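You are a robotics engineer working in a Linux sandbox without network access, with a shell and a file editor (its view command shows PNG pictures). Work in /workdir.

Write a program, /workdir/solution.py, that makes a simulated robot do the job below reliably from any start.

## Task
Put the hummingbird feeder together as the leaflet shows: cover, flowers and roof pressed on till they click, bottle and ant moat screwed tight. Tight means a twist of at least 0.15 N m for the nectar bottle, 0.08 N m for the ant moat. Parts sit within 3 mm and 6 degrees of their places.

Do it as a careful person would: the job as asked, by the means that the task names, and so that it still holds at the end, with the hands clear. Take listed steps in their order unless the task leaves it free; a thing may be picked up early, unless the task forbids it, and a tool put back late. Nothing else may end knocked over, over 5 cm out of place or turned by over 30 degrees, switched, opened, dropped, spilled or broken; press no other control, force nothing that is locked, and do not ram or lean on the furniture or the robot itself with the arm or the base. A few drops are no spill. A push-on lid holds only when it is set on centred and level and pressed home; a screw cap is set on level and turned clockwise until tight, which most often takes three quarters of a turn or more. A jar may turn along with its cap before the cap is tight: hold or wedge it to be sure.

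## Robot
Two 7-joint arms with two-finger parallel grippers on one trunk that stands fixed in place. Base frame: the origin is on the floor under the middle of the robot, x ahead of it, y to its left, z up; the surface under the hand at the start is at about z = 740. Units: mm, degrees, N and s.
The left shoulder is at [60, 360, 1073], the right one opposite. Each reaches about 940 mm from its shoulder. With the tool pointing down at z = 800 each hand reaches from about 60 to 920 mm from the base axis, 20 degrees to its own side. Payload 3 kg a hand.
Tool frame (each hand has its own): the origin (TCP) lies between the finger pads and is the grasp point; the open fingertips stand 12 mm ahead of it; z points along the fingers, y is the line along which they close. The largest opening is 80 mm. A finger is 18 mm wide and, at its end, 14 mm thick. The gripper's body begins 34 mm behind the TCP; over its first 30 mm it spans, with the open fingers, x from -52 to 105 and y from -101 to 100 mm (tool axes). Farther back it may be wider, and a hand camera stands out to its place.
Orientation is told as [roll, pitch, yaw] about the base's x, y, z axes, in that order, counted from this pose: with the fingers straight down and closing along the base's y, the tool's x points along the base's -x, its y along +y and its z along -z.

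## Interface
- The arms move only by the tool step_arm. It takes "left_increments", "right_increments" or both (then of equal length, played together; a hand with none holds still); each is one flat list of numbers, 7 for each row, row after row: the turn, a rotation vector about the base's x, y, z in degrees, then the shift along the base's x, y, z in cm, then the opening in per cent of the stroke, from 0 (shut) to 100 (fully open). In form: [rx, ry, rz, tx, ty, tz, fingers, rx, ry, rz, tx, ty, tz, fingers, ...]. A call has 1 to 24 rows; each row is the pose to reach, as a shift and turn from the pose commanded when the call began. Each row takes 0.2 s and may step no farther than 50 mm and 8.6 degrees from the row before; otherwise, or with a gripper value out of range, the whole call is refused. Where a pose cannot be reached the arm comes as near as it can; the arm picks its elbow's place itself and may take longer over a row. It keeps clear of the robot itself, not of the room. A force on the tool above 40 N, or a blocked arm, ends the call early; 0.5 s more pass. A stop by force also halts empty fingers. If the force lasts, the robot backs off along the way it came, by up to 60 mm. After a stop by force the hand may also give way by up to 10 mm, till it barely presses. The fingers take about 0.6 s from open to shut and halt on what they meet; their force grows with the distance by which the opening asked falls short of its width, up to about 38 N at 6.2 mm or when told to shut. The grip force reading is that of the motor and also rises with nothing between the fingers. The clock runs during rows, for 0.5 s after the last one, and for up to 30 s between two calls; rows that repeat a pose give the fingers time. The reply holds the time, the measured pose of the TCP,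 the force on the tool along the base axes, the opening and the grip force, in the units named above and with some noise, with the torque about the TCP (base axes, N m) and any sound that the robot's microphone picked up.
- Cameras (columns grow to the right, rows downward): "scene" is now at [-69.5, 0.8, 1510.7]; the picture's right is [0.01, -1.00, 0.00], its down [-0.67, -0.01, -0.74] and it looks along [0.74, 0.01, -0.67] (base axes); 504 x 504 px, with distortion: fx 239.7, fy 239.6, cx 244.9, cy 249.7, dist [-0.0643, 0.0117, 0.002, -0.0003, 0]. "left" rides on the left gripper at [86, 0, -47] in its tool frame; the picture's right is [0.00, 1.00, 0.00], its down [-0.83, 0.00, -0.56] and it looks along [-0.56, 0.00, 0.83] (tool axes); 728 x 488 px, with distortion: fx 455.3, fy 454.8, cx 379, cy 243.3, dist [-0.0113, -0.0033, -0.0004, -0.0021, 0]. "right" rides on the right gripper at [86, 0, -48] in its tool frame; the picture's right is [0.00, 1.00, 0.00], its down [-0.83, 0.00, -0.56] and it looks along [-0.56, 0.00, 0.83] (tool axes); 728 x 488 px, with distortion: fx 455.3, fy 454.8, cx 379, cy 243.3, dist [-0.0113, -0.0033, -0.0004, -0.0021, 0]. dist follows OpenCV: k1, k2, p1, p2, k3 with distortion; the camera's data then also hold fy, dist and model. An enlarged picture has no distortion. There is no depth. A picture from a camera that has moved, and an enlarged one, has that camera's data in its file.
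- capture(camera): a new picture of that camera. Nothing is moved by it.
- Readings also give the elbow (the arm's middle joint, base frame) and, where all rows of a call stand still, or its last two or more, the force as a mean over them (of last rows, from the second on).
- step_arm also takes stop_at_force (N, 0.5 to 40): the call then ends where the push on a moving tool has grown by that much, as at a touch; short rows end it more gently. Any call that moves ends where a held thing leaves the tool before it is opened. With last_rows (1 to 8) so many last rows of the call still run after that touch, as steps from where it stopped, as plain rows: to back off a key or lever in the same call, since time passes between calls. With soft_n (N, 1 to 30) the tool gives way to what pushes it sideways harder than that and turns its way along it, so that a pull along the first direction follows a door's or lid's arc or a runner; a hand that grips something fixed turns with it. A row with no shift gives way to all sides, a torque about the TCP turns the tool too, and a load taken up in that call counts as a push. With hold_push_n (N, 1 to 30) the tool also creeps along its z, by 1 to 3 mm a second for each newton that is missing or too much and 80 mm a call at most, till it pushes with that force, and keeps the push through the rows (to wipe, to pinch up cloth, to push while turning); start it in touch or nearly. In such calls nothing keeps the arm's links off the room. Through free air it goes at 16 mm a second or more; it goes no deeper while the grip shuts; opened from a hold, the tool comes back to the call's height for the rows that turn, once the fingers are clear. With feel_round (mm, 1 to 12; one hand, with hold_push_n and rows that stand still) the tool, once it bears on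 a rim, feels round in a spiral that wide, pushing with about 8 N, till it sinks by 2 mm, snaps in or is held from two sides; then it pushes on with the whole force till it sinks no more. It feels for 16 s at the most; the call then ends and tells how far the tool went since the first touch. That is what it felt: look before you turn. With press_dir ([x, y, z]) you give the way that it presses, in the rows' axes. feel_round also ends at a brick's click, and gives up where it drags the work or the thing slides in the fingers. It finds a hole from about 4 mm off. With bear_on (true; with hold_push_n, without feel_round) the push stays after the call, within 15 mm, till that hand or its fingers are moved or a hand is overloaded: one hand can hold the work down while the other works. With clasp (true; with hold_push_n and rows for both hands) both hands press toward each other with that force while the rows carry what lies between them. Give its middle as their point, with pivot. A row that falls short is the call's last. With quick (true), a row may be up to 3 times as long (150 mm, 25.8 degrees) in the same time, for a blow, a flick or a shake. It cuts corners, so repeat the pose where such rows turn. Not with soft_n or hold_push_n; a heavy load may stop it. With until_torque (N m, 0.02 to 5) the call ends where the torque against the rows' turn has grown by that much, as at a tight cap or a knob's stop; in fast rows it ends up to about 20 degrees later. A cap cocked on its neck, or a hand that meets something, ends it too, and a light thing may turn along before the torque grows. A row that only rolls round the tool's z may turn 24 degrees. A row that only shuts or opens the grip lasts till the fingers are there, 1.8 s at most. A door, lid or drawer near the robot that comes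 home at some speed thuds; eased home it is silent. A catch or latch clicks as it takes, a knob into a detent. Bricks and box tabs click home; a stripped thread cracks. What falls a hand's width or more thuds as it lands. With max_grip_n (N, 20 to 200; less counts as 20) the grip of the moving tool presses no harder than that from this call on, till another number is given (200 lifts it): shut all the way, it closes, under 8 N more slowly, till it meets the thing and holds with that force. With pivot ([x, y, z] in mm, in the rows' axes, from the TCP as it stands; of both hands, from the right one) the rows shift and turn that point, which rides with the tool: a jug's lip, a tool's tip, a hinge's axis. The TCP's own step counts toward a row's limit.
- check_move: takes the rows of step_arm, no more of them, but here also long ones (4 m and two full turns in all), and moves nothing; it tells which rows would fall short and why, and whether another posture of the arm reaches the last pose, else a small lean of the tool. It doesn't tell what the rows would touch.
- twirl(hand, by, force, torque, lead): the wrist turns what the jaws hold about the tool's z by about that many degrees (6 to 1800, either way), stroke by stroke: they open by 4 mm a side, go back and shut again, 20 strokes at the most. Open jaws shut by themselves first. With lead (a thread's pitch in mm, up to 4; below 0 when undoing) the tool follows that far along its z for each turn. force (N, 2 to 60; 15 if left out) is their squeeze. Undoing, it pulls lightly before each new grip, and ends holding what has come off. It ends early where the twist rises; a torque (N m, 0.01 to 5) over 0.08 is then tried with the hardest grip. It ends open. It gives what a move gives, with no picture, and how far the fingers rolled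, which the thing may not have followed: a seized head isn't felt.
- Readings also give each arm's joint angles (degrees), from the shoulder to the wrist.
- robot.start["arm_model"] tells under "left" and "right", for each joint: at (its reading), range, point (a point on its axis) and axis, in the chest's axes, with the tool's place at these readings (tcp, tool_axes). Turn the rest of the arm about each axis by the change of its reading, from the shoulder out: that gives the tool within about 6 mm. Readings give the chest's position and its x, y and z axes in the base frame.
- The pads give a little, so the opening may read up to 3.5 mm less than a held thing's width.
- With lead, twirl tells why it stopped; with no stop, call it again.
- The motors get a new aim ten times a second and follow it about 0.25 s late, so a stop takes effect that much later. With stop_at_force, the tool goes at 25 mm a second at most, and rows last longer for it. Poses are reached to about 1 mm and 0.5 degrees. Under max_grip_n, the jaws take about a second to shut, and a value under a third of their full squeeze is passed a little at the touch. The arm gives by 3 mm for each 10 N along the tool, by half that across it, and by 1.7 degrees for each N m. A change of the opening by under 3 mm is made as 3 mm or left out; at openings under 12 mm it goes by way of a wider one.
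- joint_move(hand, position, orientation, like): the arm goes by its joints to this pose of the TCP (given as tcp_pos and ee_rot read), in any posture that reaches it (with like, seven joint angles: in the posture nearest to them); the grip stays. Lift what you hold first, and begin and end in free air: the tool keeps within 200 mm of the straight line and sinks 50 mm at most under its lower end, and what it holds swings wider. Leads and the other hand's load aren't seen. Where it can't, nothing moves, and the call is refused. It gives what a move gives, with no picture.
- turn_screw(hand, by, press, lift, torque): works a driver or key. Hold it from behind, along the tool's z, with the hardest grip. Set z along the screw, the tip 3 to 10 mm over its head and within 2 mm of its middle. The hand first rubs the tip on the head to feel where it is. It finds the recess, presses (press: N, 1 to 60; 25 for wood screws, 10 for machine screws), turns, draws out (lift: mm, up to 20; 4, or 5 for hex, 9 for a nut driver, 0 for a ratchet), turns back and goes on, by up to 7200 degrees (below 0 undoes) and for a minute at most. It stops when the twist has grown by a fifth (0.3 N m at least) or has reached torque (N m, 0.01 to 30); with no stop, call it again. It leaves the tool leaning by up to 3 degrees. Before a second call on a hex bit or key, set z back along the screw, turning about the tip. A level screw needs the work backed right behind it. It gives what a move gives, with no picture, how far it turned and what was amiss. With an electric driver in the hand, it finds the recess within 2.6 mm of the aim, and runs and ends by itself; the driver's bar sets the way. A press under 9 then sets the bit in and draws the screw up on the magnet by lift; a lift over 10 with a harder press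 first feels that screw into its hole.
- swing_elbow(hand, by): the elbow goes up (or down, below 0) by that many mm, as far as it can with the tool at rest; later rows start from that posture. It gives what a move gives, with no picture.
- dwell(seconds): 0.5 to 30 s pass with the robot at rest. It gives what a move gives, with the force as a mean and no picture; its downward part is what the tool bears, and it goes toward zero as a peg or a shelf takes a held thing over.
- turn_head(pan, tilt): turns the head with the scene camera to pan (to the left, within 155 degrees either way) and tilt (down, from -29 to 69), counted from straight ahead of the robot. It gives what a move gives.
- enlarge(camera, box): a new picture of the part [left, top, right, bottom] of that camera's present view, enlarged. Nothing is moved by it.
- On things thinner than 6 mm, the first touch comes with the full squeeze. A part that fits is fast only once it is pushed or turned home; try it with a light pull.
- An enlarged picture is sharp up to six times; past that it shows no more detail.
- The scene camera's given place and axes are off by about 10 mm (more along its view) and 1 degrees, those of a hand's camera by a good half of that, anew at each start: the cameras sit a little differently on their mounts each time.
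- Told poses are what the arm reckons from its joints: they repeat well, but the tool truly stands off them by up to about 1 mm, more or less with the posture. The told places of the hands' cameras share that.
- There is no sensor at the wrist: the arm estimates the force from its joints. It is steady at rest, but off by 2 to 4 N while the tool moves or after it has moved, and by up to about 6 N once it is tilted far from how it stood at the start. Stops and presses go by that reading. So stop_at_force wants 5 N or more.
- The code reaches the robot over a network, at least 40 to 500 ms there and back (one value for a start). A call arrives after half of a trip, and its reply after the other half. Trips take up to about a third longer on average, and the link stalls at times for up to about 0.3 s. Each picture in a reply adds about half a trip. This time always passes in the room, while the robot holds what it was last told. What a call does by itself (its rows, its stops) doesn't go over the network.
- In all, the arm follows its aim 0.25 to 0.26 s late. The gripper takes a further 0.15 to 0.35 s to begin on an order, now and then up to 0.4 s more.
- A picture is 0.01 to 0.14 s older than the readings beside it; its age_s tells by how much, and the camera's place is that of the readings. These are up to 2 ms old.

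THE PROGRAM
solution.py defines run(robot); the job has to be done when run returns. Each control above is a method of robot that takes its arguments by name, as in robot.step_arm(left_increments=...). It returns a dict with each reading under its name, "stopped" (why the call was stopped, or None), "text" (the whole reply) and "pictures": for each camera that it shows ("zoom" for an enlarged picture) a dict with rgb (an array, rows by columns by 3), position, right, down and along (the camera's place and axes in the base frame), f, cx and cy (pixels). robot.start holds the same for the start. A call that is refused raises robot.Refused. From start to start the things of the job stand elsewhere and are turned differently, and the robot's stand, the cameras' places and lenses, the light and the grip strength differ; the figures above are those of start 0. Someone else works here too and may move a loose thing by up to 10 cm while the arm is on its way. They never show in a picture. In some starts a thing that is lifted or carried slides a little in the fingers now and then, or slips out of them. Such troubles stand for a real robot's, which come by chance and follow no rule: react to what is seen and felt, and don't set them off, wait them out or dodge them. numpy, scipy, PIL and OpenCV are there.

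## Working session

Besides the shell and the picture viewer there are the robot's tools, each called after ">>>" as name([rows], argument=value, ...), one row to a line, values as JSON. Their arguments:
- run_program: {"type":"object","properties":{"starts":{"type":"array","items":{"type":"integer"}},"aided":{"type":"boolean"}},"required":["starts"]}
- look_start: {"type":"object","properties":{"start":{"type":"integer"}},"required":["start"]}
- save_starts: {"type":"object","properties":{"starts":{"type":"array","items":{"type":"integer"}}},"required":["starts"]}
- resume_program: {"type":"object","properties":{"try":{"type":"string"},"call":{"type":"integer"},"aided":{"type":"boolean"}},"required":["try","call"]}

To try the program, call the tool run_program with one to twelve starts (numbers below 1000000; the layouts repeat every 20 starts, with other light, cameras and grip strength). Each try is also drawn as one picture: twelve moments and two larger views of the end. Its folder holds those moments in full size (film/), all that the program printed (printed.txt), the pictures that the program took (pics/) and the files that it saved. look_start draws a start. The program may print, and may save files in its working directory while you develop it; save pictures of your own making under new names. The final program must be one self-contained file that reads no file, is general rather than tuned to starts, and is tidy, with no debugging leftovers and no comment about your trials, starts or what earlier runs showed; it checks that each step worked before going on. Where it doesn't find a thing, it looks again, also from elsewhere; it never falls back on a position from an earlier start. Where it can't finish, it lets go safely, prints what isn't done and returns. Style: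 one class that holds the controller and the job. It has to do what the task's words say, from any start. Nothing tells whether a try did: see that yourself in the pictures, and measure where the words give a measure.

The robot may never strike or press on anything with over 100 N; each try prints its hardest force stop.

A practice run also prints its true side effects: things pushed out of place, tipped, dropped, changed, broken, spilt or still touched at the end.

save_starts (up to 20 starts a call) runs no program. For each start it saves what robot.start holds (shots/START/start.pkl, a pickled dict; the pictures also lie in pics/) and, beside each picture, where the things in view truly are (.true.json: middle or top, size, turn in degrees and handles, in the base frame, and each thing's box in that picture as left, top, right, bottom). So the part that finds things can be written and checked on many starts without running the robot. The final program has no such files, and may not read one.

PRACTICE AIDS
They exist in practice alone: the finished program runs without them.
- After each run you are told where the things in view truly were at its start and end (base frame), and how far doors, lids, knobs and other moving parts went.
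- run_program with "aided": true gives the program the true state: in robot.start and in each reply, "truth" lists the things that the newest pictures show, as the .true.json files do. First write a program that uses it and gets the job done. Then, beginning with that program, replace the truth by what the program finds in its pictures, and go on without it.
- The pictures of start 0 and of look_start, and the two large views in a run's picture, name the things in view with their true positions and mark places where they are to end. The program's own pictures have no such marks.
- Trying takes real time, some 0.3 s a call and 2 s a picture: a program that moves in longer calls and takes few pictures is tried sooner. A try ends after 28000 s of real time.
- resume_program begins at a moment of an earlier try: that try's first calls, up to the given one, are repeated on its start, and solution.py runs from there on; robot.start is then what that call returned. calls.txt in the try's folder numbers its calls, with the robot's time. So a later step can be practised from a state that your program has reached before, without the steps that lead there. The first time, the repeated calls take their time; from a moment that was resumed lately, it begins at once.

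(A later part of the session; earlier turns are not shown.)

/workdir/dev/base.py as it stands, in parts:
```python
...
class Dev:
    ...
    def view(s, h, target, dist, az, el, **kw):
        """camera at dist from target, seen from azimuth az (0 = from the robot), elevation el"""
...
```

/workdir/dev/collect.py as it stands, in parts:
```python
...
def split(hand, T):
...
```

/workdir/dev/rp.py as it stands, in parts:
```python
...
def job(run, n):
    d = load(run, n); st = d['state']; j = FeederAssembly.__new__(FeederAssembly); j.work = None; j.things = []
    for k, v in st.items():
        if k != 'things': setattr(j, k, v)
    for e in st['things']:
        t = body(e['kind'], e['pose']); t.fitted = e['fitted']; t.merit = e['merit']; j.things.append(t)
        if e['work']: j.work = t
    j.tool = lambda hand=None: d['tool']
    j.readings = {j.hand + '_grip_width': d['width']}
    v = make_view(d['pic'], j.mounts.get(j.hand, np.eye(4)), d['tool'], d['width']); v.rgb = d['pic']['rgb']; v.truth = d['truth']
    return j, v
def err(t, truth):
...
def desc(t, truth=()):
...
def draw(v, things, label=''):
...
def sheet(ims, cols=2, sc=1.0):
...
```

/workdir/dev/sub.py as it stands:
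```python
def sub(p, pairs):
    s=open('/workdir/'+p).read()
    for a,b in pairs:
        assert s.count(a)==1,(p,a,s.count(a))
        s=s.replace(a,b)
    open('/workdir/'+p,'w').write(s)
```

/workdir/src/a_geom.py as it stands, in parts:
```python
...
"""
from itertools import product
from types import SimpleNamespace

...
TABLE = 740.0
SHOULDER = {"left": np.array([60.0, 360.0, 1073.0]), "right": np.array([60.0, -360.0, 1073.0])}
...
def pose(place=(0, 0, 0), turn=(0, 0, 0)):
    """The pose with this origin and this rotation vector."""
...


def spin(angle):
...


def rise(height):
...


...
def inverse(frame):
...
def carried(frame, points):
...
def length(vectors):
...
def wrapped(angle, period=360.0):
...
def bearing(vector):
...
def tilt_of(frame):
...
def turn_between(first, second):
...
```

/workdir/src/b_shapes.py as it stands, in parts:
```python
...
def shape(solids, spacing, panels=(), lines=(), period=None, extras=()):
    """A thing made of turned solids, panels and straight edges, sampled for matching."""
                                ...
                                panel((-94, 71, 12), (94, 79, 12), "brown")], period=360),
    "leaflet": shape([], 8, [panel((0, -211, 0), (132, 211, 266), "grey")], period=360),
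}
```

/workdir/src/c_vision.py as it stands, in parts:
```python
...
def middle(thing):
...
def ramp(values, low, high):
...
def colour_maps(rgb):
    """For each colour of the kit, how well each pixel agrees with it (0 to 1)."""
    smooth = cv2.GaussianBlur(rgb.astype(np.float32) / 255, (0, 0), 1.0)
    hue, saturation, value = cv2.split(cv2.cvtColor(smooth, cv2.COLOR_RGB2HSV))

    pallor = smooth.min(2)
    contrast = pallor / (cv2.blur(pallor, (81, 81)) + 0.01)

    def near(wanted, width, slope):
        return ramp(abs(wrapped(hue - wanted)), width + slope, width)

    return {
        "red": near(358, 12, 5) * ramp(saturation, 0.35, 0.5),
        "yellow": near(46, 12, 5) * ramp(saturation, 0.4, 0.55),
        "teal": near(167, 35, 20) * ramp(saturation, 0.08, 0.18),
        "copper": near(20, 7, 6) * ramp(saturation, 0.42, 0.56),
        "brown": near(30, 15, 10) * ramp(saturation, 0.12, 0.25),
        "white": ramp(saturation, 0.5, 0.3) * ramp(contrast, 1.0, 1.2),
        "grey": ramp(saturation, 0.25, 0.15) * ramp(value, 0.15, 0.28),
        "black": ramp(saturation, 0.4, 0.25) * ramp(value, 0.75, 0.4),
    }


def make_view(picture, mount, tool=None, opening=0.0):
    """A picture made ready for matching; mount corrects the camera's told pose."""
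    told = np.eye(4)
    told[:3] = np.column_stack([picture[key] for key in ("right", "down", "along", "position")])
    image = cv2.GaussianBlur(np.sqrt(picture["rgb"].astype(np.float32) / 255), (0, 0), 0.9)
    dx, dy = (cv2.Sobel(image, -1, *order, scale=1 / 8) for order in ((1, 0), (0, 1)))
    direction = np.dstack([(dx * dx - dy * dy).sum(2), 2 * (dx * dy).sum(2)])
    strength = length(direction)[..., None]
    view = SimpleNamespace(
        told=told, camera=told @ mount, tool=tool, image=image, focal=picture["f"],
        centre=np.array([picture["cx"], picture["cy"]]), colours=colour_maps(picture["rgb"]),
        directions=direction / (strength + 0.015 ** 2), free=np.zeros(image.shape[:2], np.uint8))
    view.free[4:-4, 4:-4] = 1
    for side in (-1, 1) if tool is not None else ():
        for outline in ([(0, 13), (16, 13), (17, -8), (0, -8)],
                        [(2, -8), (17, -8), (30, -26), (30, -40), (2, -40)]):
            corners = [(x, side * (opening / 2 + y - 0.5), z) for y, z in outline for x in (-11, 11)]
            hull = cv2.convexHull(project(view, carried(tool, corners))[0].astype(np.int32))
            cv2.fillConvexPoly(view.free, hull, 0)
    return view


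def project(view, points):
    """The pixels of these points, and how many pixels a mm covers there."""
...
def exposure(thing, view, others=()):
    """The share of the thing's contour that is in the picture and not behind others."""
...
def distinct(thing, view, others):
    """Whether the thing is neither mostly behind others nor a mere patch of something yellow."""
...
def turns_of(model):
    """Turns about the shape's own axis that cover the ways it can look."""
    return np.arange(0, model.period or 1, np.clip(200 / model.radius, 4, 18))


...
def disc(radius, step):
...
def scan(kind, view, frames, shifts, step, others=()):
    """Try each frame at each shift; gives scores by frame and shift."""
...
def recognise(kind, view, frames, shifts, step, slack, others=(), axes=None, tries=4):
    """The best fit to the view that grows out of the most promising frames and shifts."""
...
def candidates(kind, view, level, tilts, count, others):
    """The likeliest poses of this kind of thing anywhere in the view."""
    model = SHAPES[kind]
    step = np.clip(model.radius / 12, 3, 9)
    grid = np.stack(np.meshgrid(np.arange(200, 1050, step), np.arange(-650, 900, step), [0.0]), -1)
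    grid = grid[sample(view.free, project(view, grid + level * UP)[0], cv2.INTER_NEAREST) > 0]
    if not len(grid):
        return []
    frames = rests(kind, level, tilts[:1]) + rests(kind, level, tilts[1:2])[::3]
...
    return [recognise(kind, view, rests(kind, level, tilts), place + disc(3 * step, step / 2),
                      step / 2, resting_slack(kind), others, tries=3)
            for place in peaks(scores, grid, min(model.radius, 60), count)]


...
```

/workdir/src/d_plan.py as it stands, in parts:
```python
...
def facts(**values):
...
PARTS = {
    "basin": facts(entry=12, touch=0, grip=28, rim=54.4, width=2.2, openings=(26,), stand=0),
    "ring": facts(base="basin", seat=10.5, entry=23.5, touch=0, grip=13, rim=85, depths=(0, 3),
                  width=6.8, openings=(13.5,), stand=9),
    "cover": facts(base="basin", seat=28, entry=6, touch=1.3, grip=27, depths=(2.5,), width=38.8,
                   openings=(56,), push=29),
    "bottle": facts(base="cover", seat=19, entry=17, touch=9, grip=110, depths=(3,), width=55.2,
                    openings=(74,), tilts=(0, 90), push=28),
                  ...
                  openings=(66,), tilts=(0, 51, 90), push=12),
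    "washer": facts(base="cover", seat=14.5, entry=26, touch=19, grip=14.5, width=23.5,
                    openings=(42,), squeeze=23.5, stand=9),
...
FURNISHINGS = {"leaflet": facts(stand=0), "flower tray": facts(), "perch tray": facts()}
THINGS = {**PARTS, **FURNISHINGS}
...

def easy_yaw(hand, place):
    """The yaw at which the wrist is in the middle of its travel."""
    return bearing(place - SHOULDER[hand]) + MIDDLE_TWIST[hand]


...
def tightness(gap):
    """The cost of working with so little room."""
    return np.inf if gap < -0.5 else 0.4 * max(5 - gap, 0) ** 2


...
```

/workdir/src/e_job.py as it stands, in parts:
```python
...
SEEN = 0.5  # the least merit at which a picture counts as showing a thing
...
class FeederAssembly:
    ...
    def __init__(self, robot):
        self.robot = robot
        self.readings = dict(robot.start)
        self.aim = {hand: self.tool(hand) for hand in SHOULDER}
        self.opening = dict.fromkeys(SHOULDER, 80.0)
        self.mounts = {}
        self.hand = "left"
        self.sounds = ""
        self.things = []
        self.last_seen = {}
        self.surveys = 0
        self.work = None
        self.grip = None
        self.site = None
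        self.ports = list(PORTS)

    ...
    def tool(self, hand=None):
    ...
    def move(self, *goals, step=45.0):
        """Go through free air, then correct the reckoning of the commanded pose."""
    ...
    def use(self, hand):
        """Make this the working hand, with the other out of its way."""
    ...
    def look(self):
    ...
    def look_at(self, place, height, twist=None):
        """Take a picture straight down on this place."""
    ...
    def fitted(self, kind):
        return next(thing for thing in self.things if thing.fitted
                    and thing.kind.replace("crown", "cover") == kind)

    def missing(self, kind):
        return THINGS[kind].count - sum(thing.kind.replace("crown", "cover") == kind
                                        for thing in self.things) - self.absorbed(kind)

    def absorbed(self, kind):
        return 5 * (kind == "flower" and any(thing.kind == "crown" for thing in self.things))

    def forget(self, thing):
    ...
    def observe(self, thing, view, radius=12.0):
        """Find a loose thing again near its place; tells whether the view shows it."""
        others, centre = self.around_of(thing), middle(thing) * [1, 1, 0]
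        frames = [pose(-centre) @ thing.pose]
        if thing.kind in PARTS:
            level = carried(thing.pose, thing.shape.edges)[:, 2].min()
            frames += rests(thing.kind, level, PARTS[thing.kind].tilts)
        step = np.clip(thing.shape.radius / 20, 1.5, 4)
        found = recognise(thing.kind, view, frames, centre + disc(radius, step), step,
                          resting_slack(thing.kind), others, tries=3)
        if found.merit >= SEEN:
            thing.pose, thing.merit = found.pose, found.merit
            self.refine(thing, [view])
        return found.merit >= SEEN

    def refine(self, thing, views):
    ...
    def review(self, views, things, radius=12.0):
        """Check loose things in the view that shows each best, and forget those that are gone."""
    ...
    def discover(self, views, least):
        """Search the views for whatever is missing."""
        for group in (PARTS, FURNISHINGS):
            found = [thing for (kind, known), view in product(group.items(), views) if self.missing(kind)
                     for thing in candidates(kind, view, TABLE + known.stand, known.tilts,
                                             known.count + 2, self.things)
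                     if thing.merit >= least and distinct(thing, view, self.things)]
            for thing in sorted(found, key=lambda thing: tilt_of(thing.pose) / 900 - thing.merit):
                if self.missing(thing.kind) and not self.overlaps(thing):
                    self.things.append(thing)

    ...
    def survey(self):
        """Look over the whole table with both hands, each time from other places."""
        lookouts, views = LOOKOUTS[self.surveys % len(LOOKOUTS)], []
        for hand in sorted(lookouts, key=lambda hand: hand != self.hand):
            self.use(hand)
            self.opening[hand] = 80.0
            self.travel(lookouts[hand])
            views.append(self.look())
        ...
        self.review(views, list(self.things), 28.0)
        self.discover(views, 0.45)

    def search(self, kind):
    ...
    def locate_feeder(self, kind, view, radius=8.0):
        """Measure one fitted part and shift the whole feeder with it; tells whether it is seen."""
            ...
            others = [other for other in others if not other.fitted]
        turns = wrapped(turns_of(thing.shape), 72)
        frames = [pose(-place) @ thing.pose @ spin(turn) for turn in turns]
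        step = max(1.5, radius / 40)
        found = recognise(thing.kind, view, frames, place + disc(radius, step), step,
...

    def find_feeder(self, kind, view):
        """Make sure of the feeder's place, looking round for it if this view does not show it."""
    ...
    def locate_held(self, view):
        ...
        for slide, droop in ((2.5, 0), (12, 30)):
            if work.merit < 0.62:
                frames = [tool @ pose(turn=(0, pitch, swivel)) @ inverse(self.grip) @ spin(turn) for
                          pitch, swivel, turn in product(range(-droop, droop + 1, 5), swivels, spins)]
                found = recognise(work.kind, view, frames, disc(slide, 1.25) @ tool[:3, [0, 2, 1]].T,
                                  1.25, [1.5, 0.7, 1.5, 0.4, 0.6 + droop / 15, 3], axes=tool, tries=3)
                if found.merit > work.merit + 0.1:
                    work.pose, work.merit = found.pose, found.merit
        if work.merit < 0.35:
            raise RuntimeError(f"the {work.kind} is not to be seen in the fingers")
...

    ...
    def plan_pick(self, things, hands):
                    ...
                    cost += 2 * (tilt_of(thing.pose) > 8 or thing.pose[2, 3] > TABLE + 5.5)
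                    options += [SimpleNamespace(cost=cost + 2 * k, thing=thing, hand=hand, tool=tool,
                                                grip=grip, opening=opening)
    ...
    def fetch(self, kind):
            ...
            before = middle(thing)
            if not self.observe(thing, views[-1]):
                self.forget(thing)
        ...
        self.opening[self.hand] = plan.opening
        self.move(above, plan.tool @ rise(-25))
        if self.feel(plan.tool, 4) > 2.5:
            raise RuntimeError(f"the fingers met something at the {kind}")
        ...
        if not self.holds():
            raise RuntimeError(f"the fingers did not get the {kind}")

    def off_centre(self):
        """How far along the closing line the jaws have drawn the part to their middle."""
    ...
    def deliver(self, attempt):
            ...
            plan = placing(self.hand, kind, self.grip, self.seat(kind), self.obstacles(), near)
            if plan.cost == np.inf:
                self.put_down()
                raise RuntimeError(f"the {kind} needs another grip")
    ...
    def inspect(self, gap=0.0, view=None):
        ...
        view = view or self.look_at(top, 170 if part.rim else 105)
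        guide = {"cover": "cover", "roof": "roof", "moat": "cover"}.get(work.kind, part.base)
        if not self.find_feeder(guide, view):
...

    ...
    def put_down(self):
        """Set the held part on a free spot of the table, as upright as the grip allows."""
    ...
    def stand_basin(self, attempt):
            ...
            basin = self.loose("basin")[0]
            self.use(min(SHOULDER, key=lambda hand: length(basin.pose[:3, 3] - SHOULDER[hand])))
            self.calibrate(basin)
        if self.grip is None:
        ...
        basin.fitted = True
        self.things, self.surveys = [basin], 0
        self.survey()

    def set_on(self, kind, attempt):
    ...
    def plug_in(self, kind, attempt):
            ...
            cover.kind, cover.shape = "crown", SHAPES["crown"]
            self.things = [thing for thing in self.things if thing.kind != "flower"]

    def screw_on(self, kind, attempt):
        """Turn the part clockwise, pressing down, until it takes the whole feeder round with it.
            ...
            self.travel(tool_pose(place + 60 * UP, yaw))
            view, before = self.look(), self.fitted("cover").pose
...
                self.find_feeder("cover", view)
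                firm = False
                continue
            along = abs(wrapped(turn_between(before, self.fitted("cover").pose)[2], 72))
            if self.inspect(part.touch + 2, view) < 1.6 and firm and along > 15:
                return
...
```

View /workdir/pics/a.png

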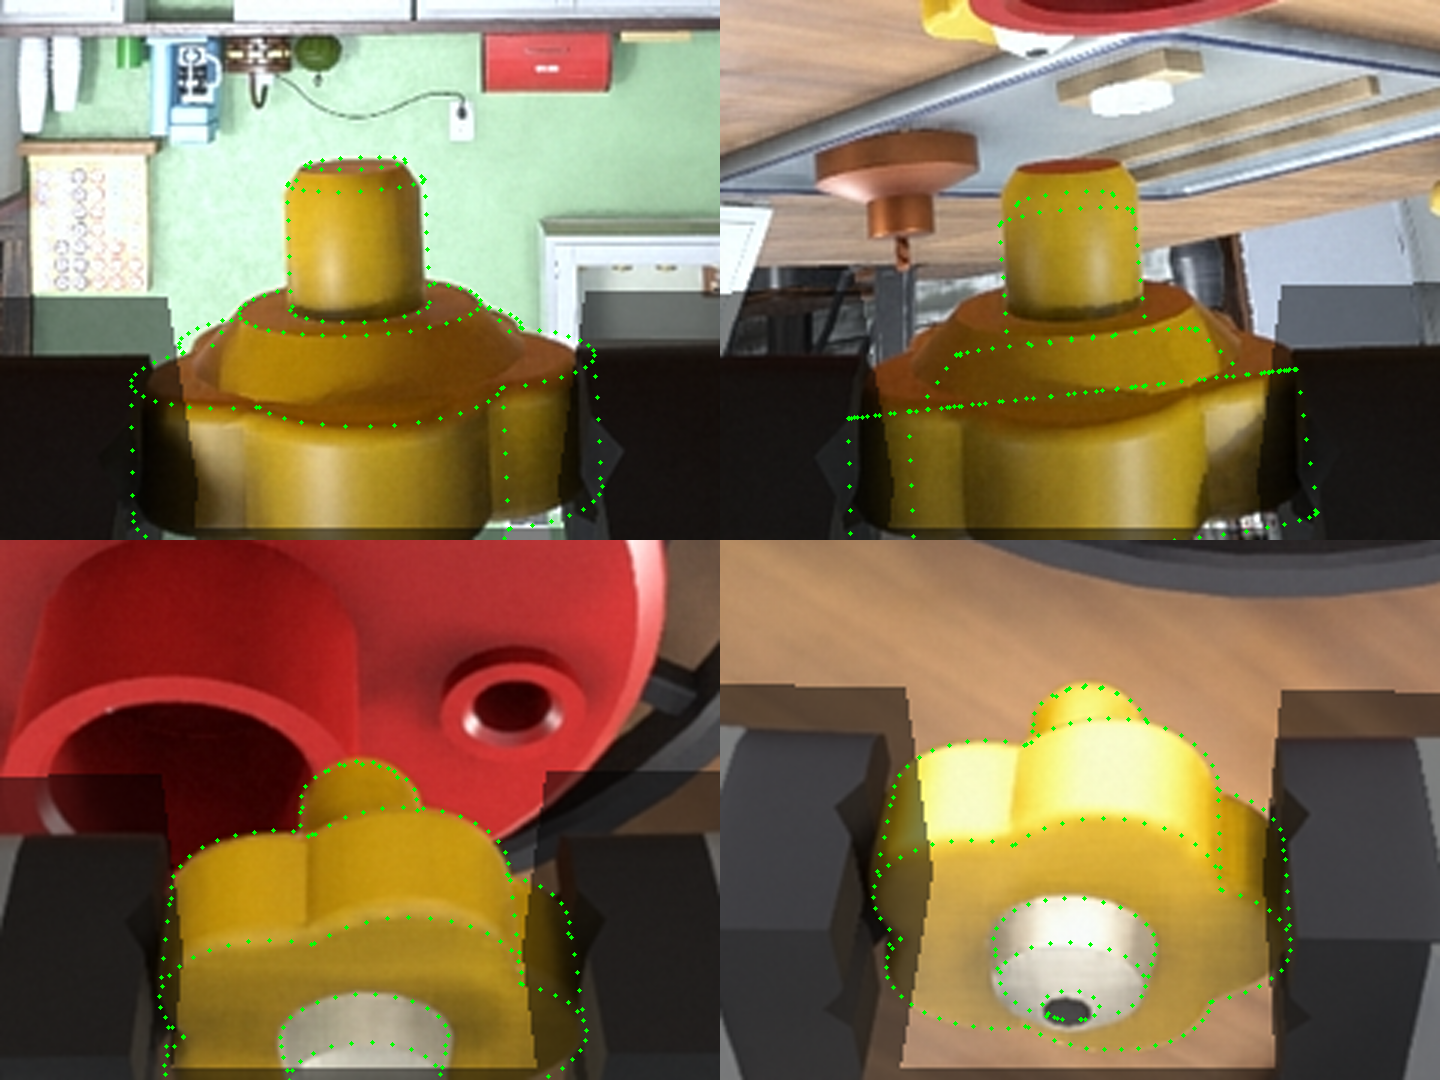

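```bash
cd /workdir && python3 - <<'E'
exec(open('/workdir/dev/sub.py').read())
sub('src/e_job.py',[
('''            if work.merit < 0.62:
                frames = [tool @ pose(turn=(0, pitch, swivel)) @ inverse(self.grip) @ spin(turn) for
                          pitch, swivel, turn in product(range(-droop, droop + 1, 5), swivels, spins)]
                found = recognise(work.kind, view, frames, disc(slide, 1.25) @ tool[:3, [0, 2, 1]].T,
                                  1.25, [1.5, 0.7, 1.5, 0.4, 0.6 + droop / 15, 3], axes=tool, tries=3)
                if found.merit > work.merit + 0.1:
                    work.pose, work.merit = found.pose, found.merit
''','''            frames = [tool @ pose(turn=(0, pitch, swivel)) @ inverse(self.grip) @ spin(turn) for
                      pitch, swivel, turn in product(range(-droop, droop + 1, 5), swivels, spins)]
            found = recognise(work.kind, view, frames, disc(slide, 1.25) @ tool[:3, [0, 2, 1]].T,
                              1.25, [1.5, 0.7, 1.5, 0.4, 0.6 + droop / 15, 3], axes=tool, tries=3)
            if found.merit > work.merit + 0.07:
                work.pose, work.merit = found.pose, found.merit
'''),
])
E
cat > dev/t_disc.py <<'E'
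exec(open('/workdir/dev/rp.py').read())
_c=candidates
for run in sys.argv[1:]:
    run,*ns=run.split(':'); ns=list(map(int,ns)) or [1,2]
    vs=[job(run,n)[1] for n in ns]; j=job(run,ns[-1])[0]; j.things=[t for t in j.things if t.fitted]
    truth=[o for v in vs for o in v.truth]; allc=[]
    def candidates(kind,view,*a):
        r=_c(kind,view,*a)
        for t in r: t.ok=distinct(t,view,j.things)
        allc.extend(r); return r
    t0=time.time(); j.discover(vs,0.45); out=[]
    for k in THINGS:
        def bad(t):
            e,o=err(t,truth)
            return (t.pose[0,3]<780 or abs(bearing(t.pose[:3,0]))>30) if k=='leaflet' else e is None or length(e)>30 or abs(tilt_of(t.pose)-o['tilt'])>15
        got=[t for t in j.things if t.kind==k and not t.fitted]
        false=[t.merit for t in allc if t.kind==k and t.ok and (bad(t) if k=='leaflet' else err(t,truth)[0] is None or length(err(t,truth)[0])>30)]
        out.append('%s %s|%.2f'%(k[:2]+k[-2:],','.join('%.2f%s'%(t.merit,'!BAD'*bool(bad(t))) for t in got)+' MISS'*bool(j.missing(k)),max(false,default=0)))
    print(run,'%.0fs'%(time.time()-t0),'  '.join(out),flush=True)
E
(python3 dev/t_disc.py 020_17 022_0 022_0:16:17 & python3 dev/t_disc.py 022_4 022_10 022_10:16:17; wait)
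```

```text
020_17 66s bain 0.87|0.55  ring 0.83|0.42  coer 0.79|0.59  bole 0.65|0.48  roof 0.68|0.41  moat 0.77|0.60  waer 0.91|0.56  fler 0.87,0.84,0.82,0.82,0.81|0.43  leet 0.86!BAD|0.86  flay 0.76!BAD|0.76  peay  MISS|0.50
022_4 68s bain 0.89|0.55  ring 0.76|0.36  coer 0.78|0.57  bole 0.54|0.52  roof 0.75|0.56  moat  MISS|0.69  waer 0.79|0.57  fler 0.80,0.75,0.75,0.68,0.61!BAD|0.61  leet 0.78|0.51  flay 0.67!BAD|0.67  peay 0.71!BAD|0.71
022_10 67s bain 0.91|0.59  ring 0.83|0.39  coer 0.78|0.54  bole 0.70|0.50  roof 0.75|0.42  moat 0.76|0.61  waer 0.80|0.42  fler 0.86,0.79,0.76,0.72,0.56!BAD|0.56  leet 0.83|0.77  flay 0.76!BAD|0.76  peay 0.84!BAD|0.84
022_0 72s bain 0.89|0.58  ring 0.86|0.48  coer 0.82|0.55  bole 0.58|0.46  roof 0.79|0.38  moat 0.74|0.61  waer 0.80|0.48  fler 0.87,0.84,0.80,0.78,0.77|0.47  leet 0.78|0.48  flay 0.70!BAD|0.70  peay 0.76!BAD|0.76
022_10 69s bain |0.00  ring 0.84|0.37  coer 0.79|0.36  bole 0.69|0.49  roof 0.76|0.37  moat 0.75|0.57  waer 0.76|0.45  fler 0.86,0.79,0.75,0.72,0.58!BAD|0.58  leet 0.84|0.73  flay 0.80!BAD|0.80  peay 0.84!BAD|0.84
022_0 72s bain |0.00  ring 0.86|0.48  coer 0.83|0.48  bole 0.59|0.45  roof 0.80|0.28  moat 0.76|0.64  waer 0.82|0.48  fler 0.87,0.85,0.80,0.80,0.77|0.57  leet 0.80|0.45  flay 0.75!BAD|0.75  peay 0.79!BAD|0.79
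```

```bash
cd /workdir && cat > /tmp/t.py <<'E'
exec(open('/workdir/dev/rp.py').read())
ims=[]
for run,n,kinds in (('022_4',2,('flower','moat','bottle')),('022_10',2,('flower',)),('020_17',1,('leaflet','perch tray')),('020_17',2,('leaflet',))):
    j,v=job(run,n); f=[]
    for k in kinds:
        c=candidates(k,v,TABLE+THINGS[k].stand,THINGS[k].tilts,THINGS[k].count+2,[])
        for t in c: print(run,n,desc(t,v.truth),distinct(t,v,[]))
        f+=c if k in PARTS else [max(c,key=lambda t:t.merit)]
    ims.append(draw(v,[t for t in f if t.merit>.5]))
sheet(ims)
E
python3 /tmp/t.py
```

```text
022_4 2 flower [528.3 -62.2 738.9] T1.7 y39 m0.80 ERR [ 0.7 -2.2 -1.1] trueT0 y-70 True
022_4 2 flower [ 607.3 -125.   740.6] T2.2 y23 m0.75 ERR [ 1.7 -2.1 -3.4] trueT0 y-156 True
022_4 2 flower [640.2 -17.1 741.5] T1.2 y21 m0.75 ERR [ 4.3 -1.3 -5.5] trueT0 y-89 True
022_4 2 flower [ 643.5 -242.8  740.5] T1.6 y37 m0.68 ERR [ 2.8 -3.  -6.6] trueT0 y3 True
022_4 2 flower [ 649.8 -147.5  745. ] T47.5 y108 m0.50 ERR [-1.1 -1.3 -1.9] trueT49 y5 True
022_4 2 flower [661.4 -11.4 756. ] T84.8 y30 m0.41 ERR [14.   1.3 -1.9] trueT0 y-89 True
022_4 2 flower [632.4 -20.  739.9] T5.2 y14 m0.36 ERR [-2.5 -3.6 -7.2] trueT0 y-89 True
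022_4 2 moat [763.4 200.1 752.2] T51.9 y-71 m0.47 ERR [ 33.2 455.1  -3.7] trueT0 y-89 True
022_4 2 moat [758.9 -44.5 743. ] T5.0 y-0 m0.57 ERR [ 39.5 186.8  -1.1] trueT0 y-89 True
022_4 2 moat [740.3 -47.2 753.1] T51.3 y28 m0.47 ERR [ -3.  173.5  -2.5] trueT0 y-89 True
022_4 2 bottle [ 781.2 -162.4  739.7] T0.9 y0 m0.54 ERR [ 1.3 -1.6 -4.3] trueT0 y-89 True
022_4 2 bottle [ 930.4 -161.5  780.4] T91.6 y-179 m0.51 ERR [ 85.4  -1.6 -29.4] trueT0 y-89 True
022_4 2 bottle [ 970.4 -167.6  771.3] T89.6 y-2 m0.49 ERR [125.5  -4.  -36.2] trueT0 y-89 True
022_10 2 flower [ 474.4 -111.2  742.1] T0.8 y71 m0.86 ERR [ 0.4 -5.   2.1] trueT0 y-36 True
022_10 2 flower [582.6 -20.3 744.5] T0.4 y18 m0.76 ERR [ 4.6 -2.2 -2.5] trueT0 y-90 True
022_10 2 flower [ 584.4 -250.1  745.8] T1.5 y38 m0.80 ERR [ 6.2 -7.9 -1.2] trueT0 y2 True
022_10 2 flower [513.8 -50.1 747.3] T50.6 y-83 m0.71 ERR [-0.9 -4.6  3.9] trueT49 y-37 True
022_10 2 flower [ 601.5 -128.1  749.6] T52.2 y-131 m0.52 ERR [ 2.9 -5.1  1.9] trueT49 y-43 True
022_10 2 flower [578.  -21.6 740.4] T4.2 y20 m0.40 ERR [ 0.8 -3.4 -6.6] trueT0 y-90 True
022_10 2 flower [518.  -24.8 747.7] T56.7 y-180 m0.27 ERR [17.1 12.3  3.3] trueT49 y-37 True
020_17 1 leaflet [819.2  39.8 740. ] T0.0 y7 m0.82 True
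020_17 1 leaflet [1047.4  608.3  740. ] T0.0 y-180 m0.86 True
020_17 1 leaflet [831.7 -60.8 740. ] T0.0 y7 m0.72 True
020_17 1 perch tray [931.5 -68.1 740. ] T0.0 y-3 m0.33 ERR [ 327.5 -530.1   -0. ] trueT0 y-98 True
020_17 1 perch tray [925.2 119.6 740. ] T0.0 y-173 m0.42 ERR [ 321.2 -342.4   -0. ] trueT0 y-98 True
020_17 1 perch tray [ 712.6 -102.   740. ] T0.0 y-168 m0.48 ERR [ 108.6 -564.     0. ] trueT0 y-98 True
020_17 2 leaflet [826.9  49.4 740. ] T0.0 y6 m0.76 True
020_17 2 leaflet [812.9 193.9 740. ] T0.0 y6 m0.51 True
020_17 2 leaflet [819.9 124.5 740. ] T0.0 y6 m0.48 True
```

View /workdir/pics/a.png

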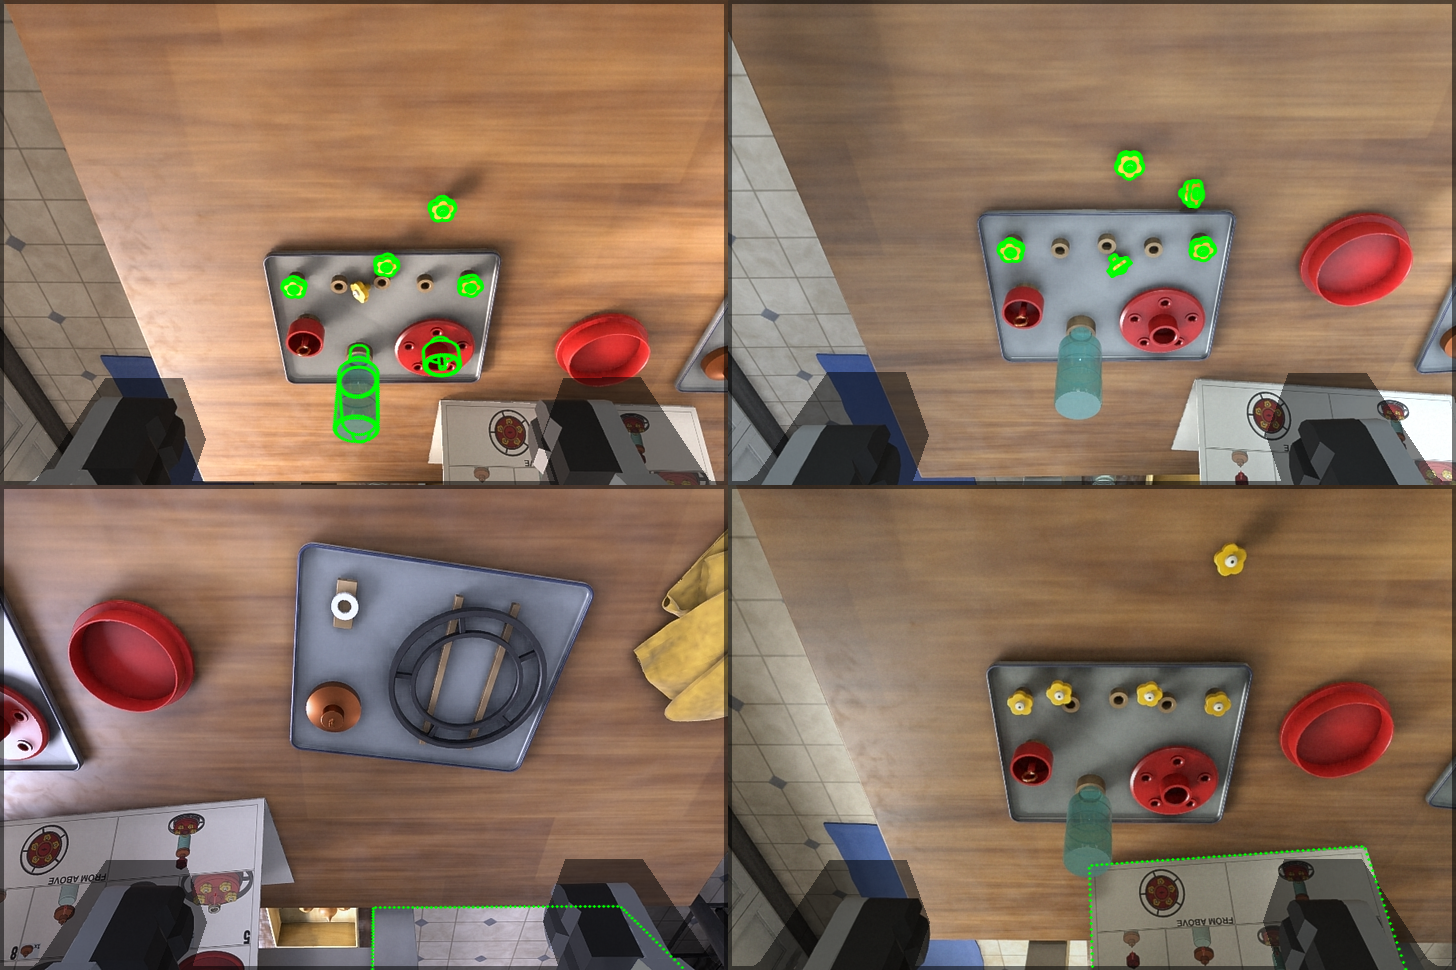

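```bash
cd /workdir && python3 - <<'E'
exec(open('/workdir/dev/sub.py').read())
sub('src/c_vision.py',[
('''        "grey": ramp(saturation, 0.25, 0.15) * ramp(value, 0.15, 0.28),
''','''        "grey": ramp(saturation - 0.15 * near(230, 50, 30), 0.25, 0.15) * ramp(value, 0.15, 0.28),
'''),
('''            hull = cv2.convexHull(project(view, carried(tool, corners))[0].astype(np.int32))
            cv2.fillConvexPoly(view.free, hull, 0)
    return view
''','''            blank(view.free, view, carried(tool, corners))
    return view


def blank(image, view, points):
    """Clear the part of the image that these points span."""
    pixels = np.clip(project(view, points)[0], -9999, 9999)
    cv2.fillConvexPoly(image, cv2.convexHull(pixels.astype(np.int32)), 0)
'''),
('''    scores = scan(kind, view, frames, grid, step).max(0)
''','''    unexplained = copy(view)
    unexplained.colours = {name: image.copy() for name, image in view.colours.items()}
    for other in others:
        if other.kind not in FURNISHINGS and exposure(other, view):
            blank(unexplained.colours[other.shape.colours[0]], view, carried(other.pose, other.shape.bulk))
    scores = scan(kind, unexplained, frames, grid, step).max(0)
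'''),
('''    return np.arange(0, model.period or 1, np.clip(200 / model.radius, 4, 18))
''','''    step = np.clip(200 / model.radius, 4, 18)
    return np.arange(-model.period / 2, model.period / 2, step) if model.period else [0]
'''),
])
sub('src/b_shapes.py',[('''(132, 211, 266), "grey")], period=360),''','''(132, 211, 266), "grey")], period=120),''')])
sub('src/a_geom.py',[('from itertools import product\n','from copy import copy\nfrom itertools import product\n')])
sub('src/d_plan.py',[
('''    return np.inf if gap < -0.5 else 0.4 * max(5 - gap, 0) ** 2
''','''    return np.inf if gap < -6 else 0.4 * max(5 - gap, 0) ** 2 + 20 * max(-gap, 0)
'''),
('"bottle": facts(base="cover"','"bottle": facts(base="crown"'),
('"washer": facts(base="cover"','"washer": facts(base="crown"'),
('''def easy_yaw(''','''def nearer_hand(place):
    return min(SHOULDER, key=lambda hand: length(place - SHOULDER[hand]))


def easy_yaw('''),
])
sub('src/e_job.py',[
('''        self.things = []
''','''        self.things = []
        self.wanted = {kind: known.count for kind, known in THINGS.items()}
        self.misses = []
'''),
('''        return next(thing for thing in self.things if thing.fitted
                    and thing.kind.replace("crown", "cover") == kind)
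''','''        return next(thing for thing in self.things if thing.kind == kind and thing.fitted)
'''),
('''        return THINGS[kind].count - sum(thing.kind.replace("crown", "cover") == kind
                                        for thing in self.things) - self.absorbed(kind)

    def absorbed(self, kind):
        return 5 * (kind == "flower" and any(thing.kind == "crown" for thing in self.things))
''','''        return self.wanted[kind] - sum(thing.kind == kind for thing in self.things)
'''),
('''        if found.merit >= SEEN:
            thing.pose, thing.merit = found.pose, found.merit
            self.refine(thing, [view])
        return found.merit >= SEEN
''','''        if found.merit < SEEN or not distinct(found, view, others):
            return False
        thing.pose, thing.merit = found.pose, found.merit
        self.refine(thing, [view])
        return True
'''),
('''        for group in (PARTS, FURNISHINGS):
            found = [thing for (kind, known), view in product(group.items(), views) if self.missing(kind)
                     for thing in candidates(kind, view, TABLE + known.stand, known.tilts,
                                             known.count + 2, self.things)
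''','''        for rivals in [*([kind] for kind in PARTS), FURNISHINGS]:
            found = [thing for kind, view in product(rivals, views) if self.missing(kind)
                     for thing in candidates(kind, view, TABLE + THINGS[kind].stand, THINGS[kind].tilts,
                                             self.missing(kind) + 2, self.things)
'''),
('''        self.discover(views, 0.45)
''','''        self.discover(views, SEEN)

    def take_stock(self):
        """Look closely at each side of the table, for what was doubtful from afar."""
        places = [middle(thing) for thing in self.things if thing.kind in PARTS and not thing.fitted]
        self.things = [thing for thing in self.things if thing.merit > 0.65 or thing.fitted]
        for hand in sorted(SHOULDER, key=lambda hand: hand != self.hand):
            side = [place for place in places if nearer_hand(place) == hand]
            if side:
                self.use(hand)
                views = [self.look_at((np.min(side, 0) + np.max(side, 0)) / 2, 300, 0)]
                self.review(views, list(self.things), 28.0)
                self.discover(views, 0.55)
'''),
('''        turns = wrapped(turns_of(thing.shape), 72)
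        frames = [pose(-place) @ thing.pose @ spin(turn) for turn in turns]
''','''        frames = [pose(-place) @ thing.pose @ spin(turn) for turn in turns_of(thing.shape)]
'''),
('''                    options += [''','''                    cost += 8 * sum(length((tool - miss)[:3, 3]) < 4 and length(turn_between(tool, miss)) < 15
                                    for miss in self.misses)
                    options += ['''),
('''            if not self.observe(thing, views[-1]):''','''            if not self.observe(thing, views[-1], 26.0 if standoff > 50 else 12.0):'''),
('''        self.move(above, plan.tool @ rise(-25))
''','''        self.misses.append(plan.tool)
        self.move(above, plan.tool @ rise(-25))
'''),
('''            raise RuntimeError(f"the fingers did not get the {kind}")
''','''            raise RuntimeError(f"the fingers did not get the {kind}")
        self.misses = []
'''),
('''"moat": "cover"}''','''"moat": "crown"}'''),
('''            self.use(min(SHOULDER, key=lambda hand: length(basin.pose[:3, 3] - SHOULDER[hand])))
''','''            self.use(nearer_hand(middle(basin)))
'''),
('''        self.things, self.surveys = [basin], 0
        self.survey()
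''','''        self.take_stock()
'''),
('''            self.things = [thing for thing in self.things if thing.kind != "flower"]
''','''            self.things = [thing for thing in self.things if thing.kind != "flower"]
            self.wanted.update(cover=0, flower=0)
'''),
('''            view, before = self.look(), self.fitted("cover").pose
            if not self.locate_feeder("cover", view):
                self.find_feeder("cover", view)
                firm = False
                continue
            along = abs(wrapped(turn_between(before, self.fitted("cover").pose)[2], 72))
''','''            view, before = self.look(), self.fitted("crown").pose
            if not self.find_feeder("crown", view):
                firm = False
                continue
            along = abs(turn_between(before, self.fitted("crown").pose)[2])
'''),
('''            if plan.cost == np.inf:
                self.put_down()''','''            if plan.cost > 35:
                self.put_down()'''),
])
sub('dev/rp.py',[("    j.tool = lambda","    if not hasattr(j, 'wanted'): j.wanted = {k: t.count for k, t in THINGS.items()}; j.misses = []\n    j.tool = lambda")])
sub('dev/t_disc.py',[("truth=[o for v in vs for o in v.truth]","truth=[o for v in vs for o in v.truth]+[dict(name=k,centre=np.mean([o['centre'] for v in vs for o in v.truth if o['name']==n],0)*[1,1,0]+d,tilt=0,yaw=0) for k,n,d in (('flower tray','feeder cover',(-45,-75,751)),('perch tray','perch ring',(0,-45,748)))]"),("0.45","0.5")])
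E
dev/build.sh; (python3 dev/t_disc.py 020_17 022_0  & python3 dev/t_disc.py 022_4 022_10; wait)
```

```text
1469 solution.py
020_17 69s bain 0.87|0.55  ring 0.83|0.42  coer 0.80|0.25  bole 0.65|0.48  roof 0.68|0.41  moat 0.77|0.45  waer 0.91|0.56  fler 0.86,0.84,0.82,0.82,0.80|0.43  leet 0.85|0.00  flay 0.76|0.60  peay 0.81|0.44
022_4 72s bain 0.89|0.55  ring 0.76|0.30  coer 0.77|0.56  bole 0.54|0.52  roof 0.76|0.56  moat 0.72|0.53  waer 0.79|0.57  fler 0.80,0.76,0.74,0.68,0.61!BAD|0.61  leet 0.78|0.66  flay 0.72|0.56  peay 0.70|0.60
022_0 70s bain 0.89|0.58  ring 0.87|0.48  coer 0.82|0.27  bole 0.58|0.46  roof 0.79|0.38  moat 0.74|0.45  waer 0.80|0.49  fler 0.87,0.84,0.81,0.79,0.77|0.47  leet 0.79|0.48  flay 0.70|0.59  peay 0.76|0.60
022_10 67s bain 0.91|0.59  ring 0.84|0.40  coer 0.78|0.26  bole 0.70|0.50  roof 0.75|0.42  moat 0.76|0.61  waer 0.80|0.42  fler 0.86,0.80,0.76,0.72,0.56!BAD|0.56  leet 0.83|0.55  flay 0.76|0.64  peay 0.81|0.66
```

>>> run_program(starts=[0,4,10,11], aided=true)

```text
start 0: the program ran to its end; ended at 1132 s after 363 calls; force stops 0; side effects: none; picture: runs/023_start0/film.png
truly, at the start (base frame, mm): feeder basin middle [689.0, 187.0, 757.0], turned -169.0 degrees; perch ring middle [701.0, 520.0, 757.0], turned -78.0 degrees; neck washer middle [662.0, 364.0, 754.0], turned -78.0 degrees; feeder cover middle [769.0, -64.0, 762.0], turned -96.0 degrees; feeder flower middle [647.0, -13.0, 759.0], turned -96.0 degrees; feeder flower middle [659.0, -88.0, 756.0], turned 50.0 degrees; feeder flower middle [518.0, -128.0, 752.0], turned -80.0 degrees; feeder flower middle [471.0, -43.0, 752.0], turned -101.0 degrees; feeder flower middle [623.0, -236.0, 759.0], turned -4.0 degrees; nectar bottle middle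 [772.0, -175.0, 808.0], turned -96.0 degrees; copper roof middle [784.0, 389.0, 769.0], turned -78.0 degrees; ant moat middle [705.0, -238.0, 775.0], turned -96.0 degrees; perch tray middle [710.0, 476.0, 748.0], turned -78.0 degrees; flower tray middle [716.0, -133.0, 751.0], turned -96.0 degrees
truly, at the end (base frame, mm): feeder basin middle [478.0, 137.0, 757.0], turned 62.0 degrees; perch ring middle [477.0, 137.0, 756.0], turned -126.0 degrees; neck washer middle [662.0, 364.0, 754.0], turned -78.0 degrees; feeder cover middle [478.0, 137.0, 786.0], turned -49.0 degrees; feeder flower middle [448.0, 110.0, 788.0], turned -128.0 degrees; feeder flower middle [494.0, 100.0, 788.0], turned 60.0 degrees; feeder flower middle [518.0, 141.0, 788.0], turned -125.0 degrees; feeder flower middle [487.0, 176.0, 788.0], turned -73.0 degrees; feeder flower middle [444.0, 157.0, 788.0], turned 96.0 degrees; nectar bottle middle [772.0, -175.0, 808.0], turned -96.0 degrees; copper roof middle [784.0, 389.0, 769.0], turned -78.0 degrees; ant moat middle [705.0, -238.0, 775.0], turned -96.0 degrees
Trying again: the flower is not on its place.
Trying again: the flower is not where it was seen.
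Trying again: no flower is to be seen.
Trying again: no flower is to be seen.
Trying again: the flower is not where it was seen.
Trying again: the flower is not where it was seen.
Trying again: no flower is to be seen.
Not done: flower 5, washer, bottle, roof, ant moat

start 4: the program ran to its end; ended at 1278 s after 356 calls; force stops 0; side effects: none; picture: runs/023_start4/film.png
truly, at the start (base frame, mm): feeder basin middle [765.0, 192.0, 757.0], turned 100.0 degrees; perch ring middle [740.0, 530.0, 757.0], turned -91.0 degrees; neck washer middle [668.0, 386.0, 754.0], turned -91.0 degrees; feeder cover middle [764.0, -51.0, 762.0], turned -89.0 degrees; feeder flower middle [636.0, -16.0, 759.0], turned -89.0 degrees; feeder flower middle [528.0, -60.0, 752.0], turned -70.0 degrees; feeder flower middle [606.0, -123.0, 756.0], turned -156.0 degrees; feeder flower middle [652.0, -155.0, 755.0], turned 5.0 degrees; feeder flower middle [641.0, -240.0, 759.0], turned 3.0 degrees; nectar bottle middle [781.0, -161.0, 808.0], turned -89.0 degrees; copper roof middle [793.0, 384.0, 769.0], turned -91.0 degrees; ant moat middle [722.0, -232.0, 775.0], turned -89.0 degrees; flower tray middle [720.0, -127.0, 751.0], turned -89.0 degrees
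truly, at the end (base frame, mm): feeder basin middle [465.0, 94.0, 757.0], turned -40.0 degrees; perch ring middle [466.0, 95.0, 756.0], turned -138.0 degrees; neck washer middle [668.0, 386.0, 754.0], turned -91.0 degrees; feeder cover middle [465.0, 94.0, 786.0], turned -48.0 degrees; feeder flower middle [473.0, 133.0, 788.0], turned -69.0 degrees; feeder flower middle [505.0, 99.0, 788.0], turned -119.0 degrees; feeder flower middle [436.0, 67.0, 788.0], turned 127.0 degrees; feeder flower middle [482.0, 58.0, 788.0], turned 0.0 degrees; feeder flower middle [430.0, 114.0, 788.0], turned 100.0 degrees; nectar bottle middle [781.0, -161.0, 808.0], turned -89.0 degrees; copper roof middle [793.0, 384.0, 769.0], turned -91.0 degrees; ant moat middle [722.0, -232.0, 775.0], turned -89.0 degrees; yellow t-shirt middle [660.0, 802.0, 762.0], its own corners (two of the hem, then the upper outer ends) [[683.0, 751.0, 743.0], [654.0, 806.0, 742.0], [722.0, 834.0, 741.0], [545.0, 758.0, 741.0]], the middle of its top edge [625.0, 847.0, 742.0], 22% lying open
Trying again: the flower is not on its place.
Trying again: the flower is not where it was seen.
Trying again: the flower is not where it was seen.
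Trying again: the flower is not where it was seen.
Trying again: the flower is not where it was seen.
Trying again: the flower is not where it was seen.
Trying again: the flower is not where it was seen.
Not done: flower 5, washer, bottle, roof, ant moat

start 10: the program ran to its end; ended at 1235 s after 392 calls; force stops 0; side effects: none; picture: runs/023_start10/film.png
truly, at the start (base frame, mm): feeder basin middle [605.0, 176.0, 757.0], turned -7.0 degrees; perch ring middle [681.0, 519.0, 757.0], turned -86.0 degrees; neck washer middle [622.0, 370.0, 754.0], turned -86.0 degrees; feeder cover middle [705.0, -55.0, 762.0], turned -90.0 degrees; feeder flower middle [578.0, -18.0, 759.0], turned -90.0 degrees; feeder flower middle [474.0, -106.0, 752.0], turned -36.0 degrees; feeder flower middle [511.0, -37.0, 751.0], turned -37.0 degrees; feeder flower middle [605.0, -116.0, 755.0], turned -43.0 degrees; feeder flower middle [578.0, -242.0, 759.0], turned 2.0 degrees; nectar bottle middle [720.0, -165.0, 808.0], turned -90.0 degrees; copper roof middle [747.0, 379.0, 769.0], turned -86.0 degrees; ant moat middle [660.0, -235.0, 775.0], turned -90.0 degrees; flower tray middle [660.0, -130.0, 751.0], turned -90.0 degrees; perch tray middle [684.0, 475.0, 748.0], turned -86.0 degrees; feeder leaflet middle [955.0, 206.0, 873.0], turned -96.0 degrees
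truly, at the end (base frame, mm): feeder basin middle [432.0, 120.0, 757.0], turned -141.0 degrees; perch ring middle [432.0, 121.0, 756.0], turned -139.0 degrees; neck washer middle [622.0, 370.0, 754.0], turned -86.0 degrees; feeder cover middle [432.0, 120.0, 786.0], turned -96.0 degrees; feeder flower middle [423.0, 159.0, 788.0], turned -54.0 degrees; feeder flower middle [466.0, 140.0, 788.0], turned -68.0 degrees; feeder flower middle [416.0, 84.0, 788.0], turned -65.0 degrees; feeder flower middle [462.0, 94.0, 790.0], turned 70.0 degrees; feeder flower middle [392.0, 124.0, 788.0], turned 122.0 degrees; nectar bottle middle [720.0, -165.0, 808.0], turned -90.0 degrees; copper roof middle [747.0, 379.0, 769.0], turned -86.0 degrees; ant moat middle [660.0, -235.0, 775.0], turned -90.0 degrees; yellow t-shirt middle [610.0, 802.0, 762.0], its own corners (two of the hem, then the upper outer ends) [[633.0, 751.0, 743.0], [604.0, 806.0, 742.0], [672.0, 834.0, 741.0], [495.0, 758.0, 741.0]], the middle of its top edge [575.0, 847.0, 742.0], 22% lying open
Trying again: the basin stops 8.5 mm over its place.
Trying again: the basin stops 7.7 mm over its place.
Trying again: the basin stops 8.0 mm over its place.
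Trying again: the basin stops 7.9 mm over its place.
Trying again: the basin stops 6.4 mm over its place.
Trying again: the flower stops 8.2 mm over its place.
Trying again: the flower is not on its place.
Trying again: the flower is not where it was seen.
Trying again: the flower is not where it was seen.
Trying again: the flower is not where it was seen.
Trying again: the flower is not where it was seen.
Trying again: the flower is not where it was seen.
Trying again: the flower is not where it was seen.
Not done: flower 5, washer, bottle, roof, ant moat

start 11: the program ran to its end; ended at 1179 s after 402 calls; force stops 0; side effects: none; picture: runs/023_start11/film.png
truly, at the start (base frame, mm): feeder basin middle [816.0, 240.0, 757.0], turned 95.0 degrees; perch ring middle [742.0, 639.0, 757.0], turned -106.0 degrees; neck washer middle [634.0, 519.0, 754.0], turned -106.0 degrees; feeder cover middle [770.0, 42.0, 762.0], turned -96.0 degrees; feeder flower middle [648.0, 91.0, 759.0], turned -96.0 degrees; feeder flower middle [658.0, -15.0, 756.0], turned -19.0 degrees; feeder flower middle [571.0, -95.0, 751.0], turned 45.0 degrees; feeder flower middle [637.0, -77.0, 759.0], turned -27.0 degrees; feeder flower middle [626.0, -132.0, 759.0], turned -4.0 degrees; nectar bottle middle [775.0, -69.0, 808.0], turned -96.0 degrees; copper roof middle [754.0, 484.0, 769.0], turned -106.0 degrees; ant moat middle [708.0, -133.0, 775.0], turned -96.0 degrees; flower tray middle [718.0, -29.0, 751.0], turned -96.0 degrees
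truly, at the end (base frame, mm): feeder basin middle [458.0, 57.0, 757.0], turned -50.0 degrees; perch ring middle [458.0, 58.0, 756.0], turned -150.0 degrees; neck washer middle [634.0, 519.0, 754.0], turned -106.0 degrees; feeder cover middle [458.0, 57.0, 786.0], turned -120.0 degrees; feeder flower middle [475.0, 20.0, 794.0], turned 82.0 degrees; feeder flower middle [424.0, 77.0, 788.0], turned 136.0 degrees; feeder flower middle [428.0, 31.0, 788.0], turned -38.0 degrees; feeder flower middle [498.0, 62.0, 788.0], turned -89.0 degrees; feeder flower middle [466.0, 97.0, 788.0], turned 16.0 degrees; nectar bottle middle [775.0, -69.0, 808.0], turned -96.0 degrees; copper roof middle [754.0, 484.0, 769.0], turned -106.0 degrees; ant moat middle [708.0, -133.0, 775.0], turned -96.0 degrees
Trying again: the arm was stopped on its way.
Trying again: the flower stops 6.6 mm over its place.
Trying again: the flower stops 6.0 mm over its place.
Trying again: the flower stops 5.9 mm over its place.
Trying again: the flower stops 7.2 mm over its place.
Trying again: the flower stops 5.8 mm over its place.
Trying again: the flower stops 6.0 mm over its place.
Trying again: the flower is not on its place.
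Trying again: the flower stops 7.0 mm over its place.
Trying again: the flower stops 8.8 mm over its place.
Trying again: the flower stops 9.4 mm over its place.
Trying again: the flower stops 9.1 mm over its place.
Trying again: the flower stops 9.6 mm over its place.
Trying again: the flower stops 10.2 mm over its place.
Trying again: the flower stops 9.5 mm over its place.
Trying again: the flower is not where it was seen.
Trying again: the fingers met something at the flower.
Trying again: the flower is not where it was seen.
Trying again: the flower is not where it was seen.
Trying again: the flower is not on its place.
Trying again: the flower is not where it was seen.
Trying again: the flower is not where it was seen.
Not done: flower 5, washer, bottle, roof, ant moat
```

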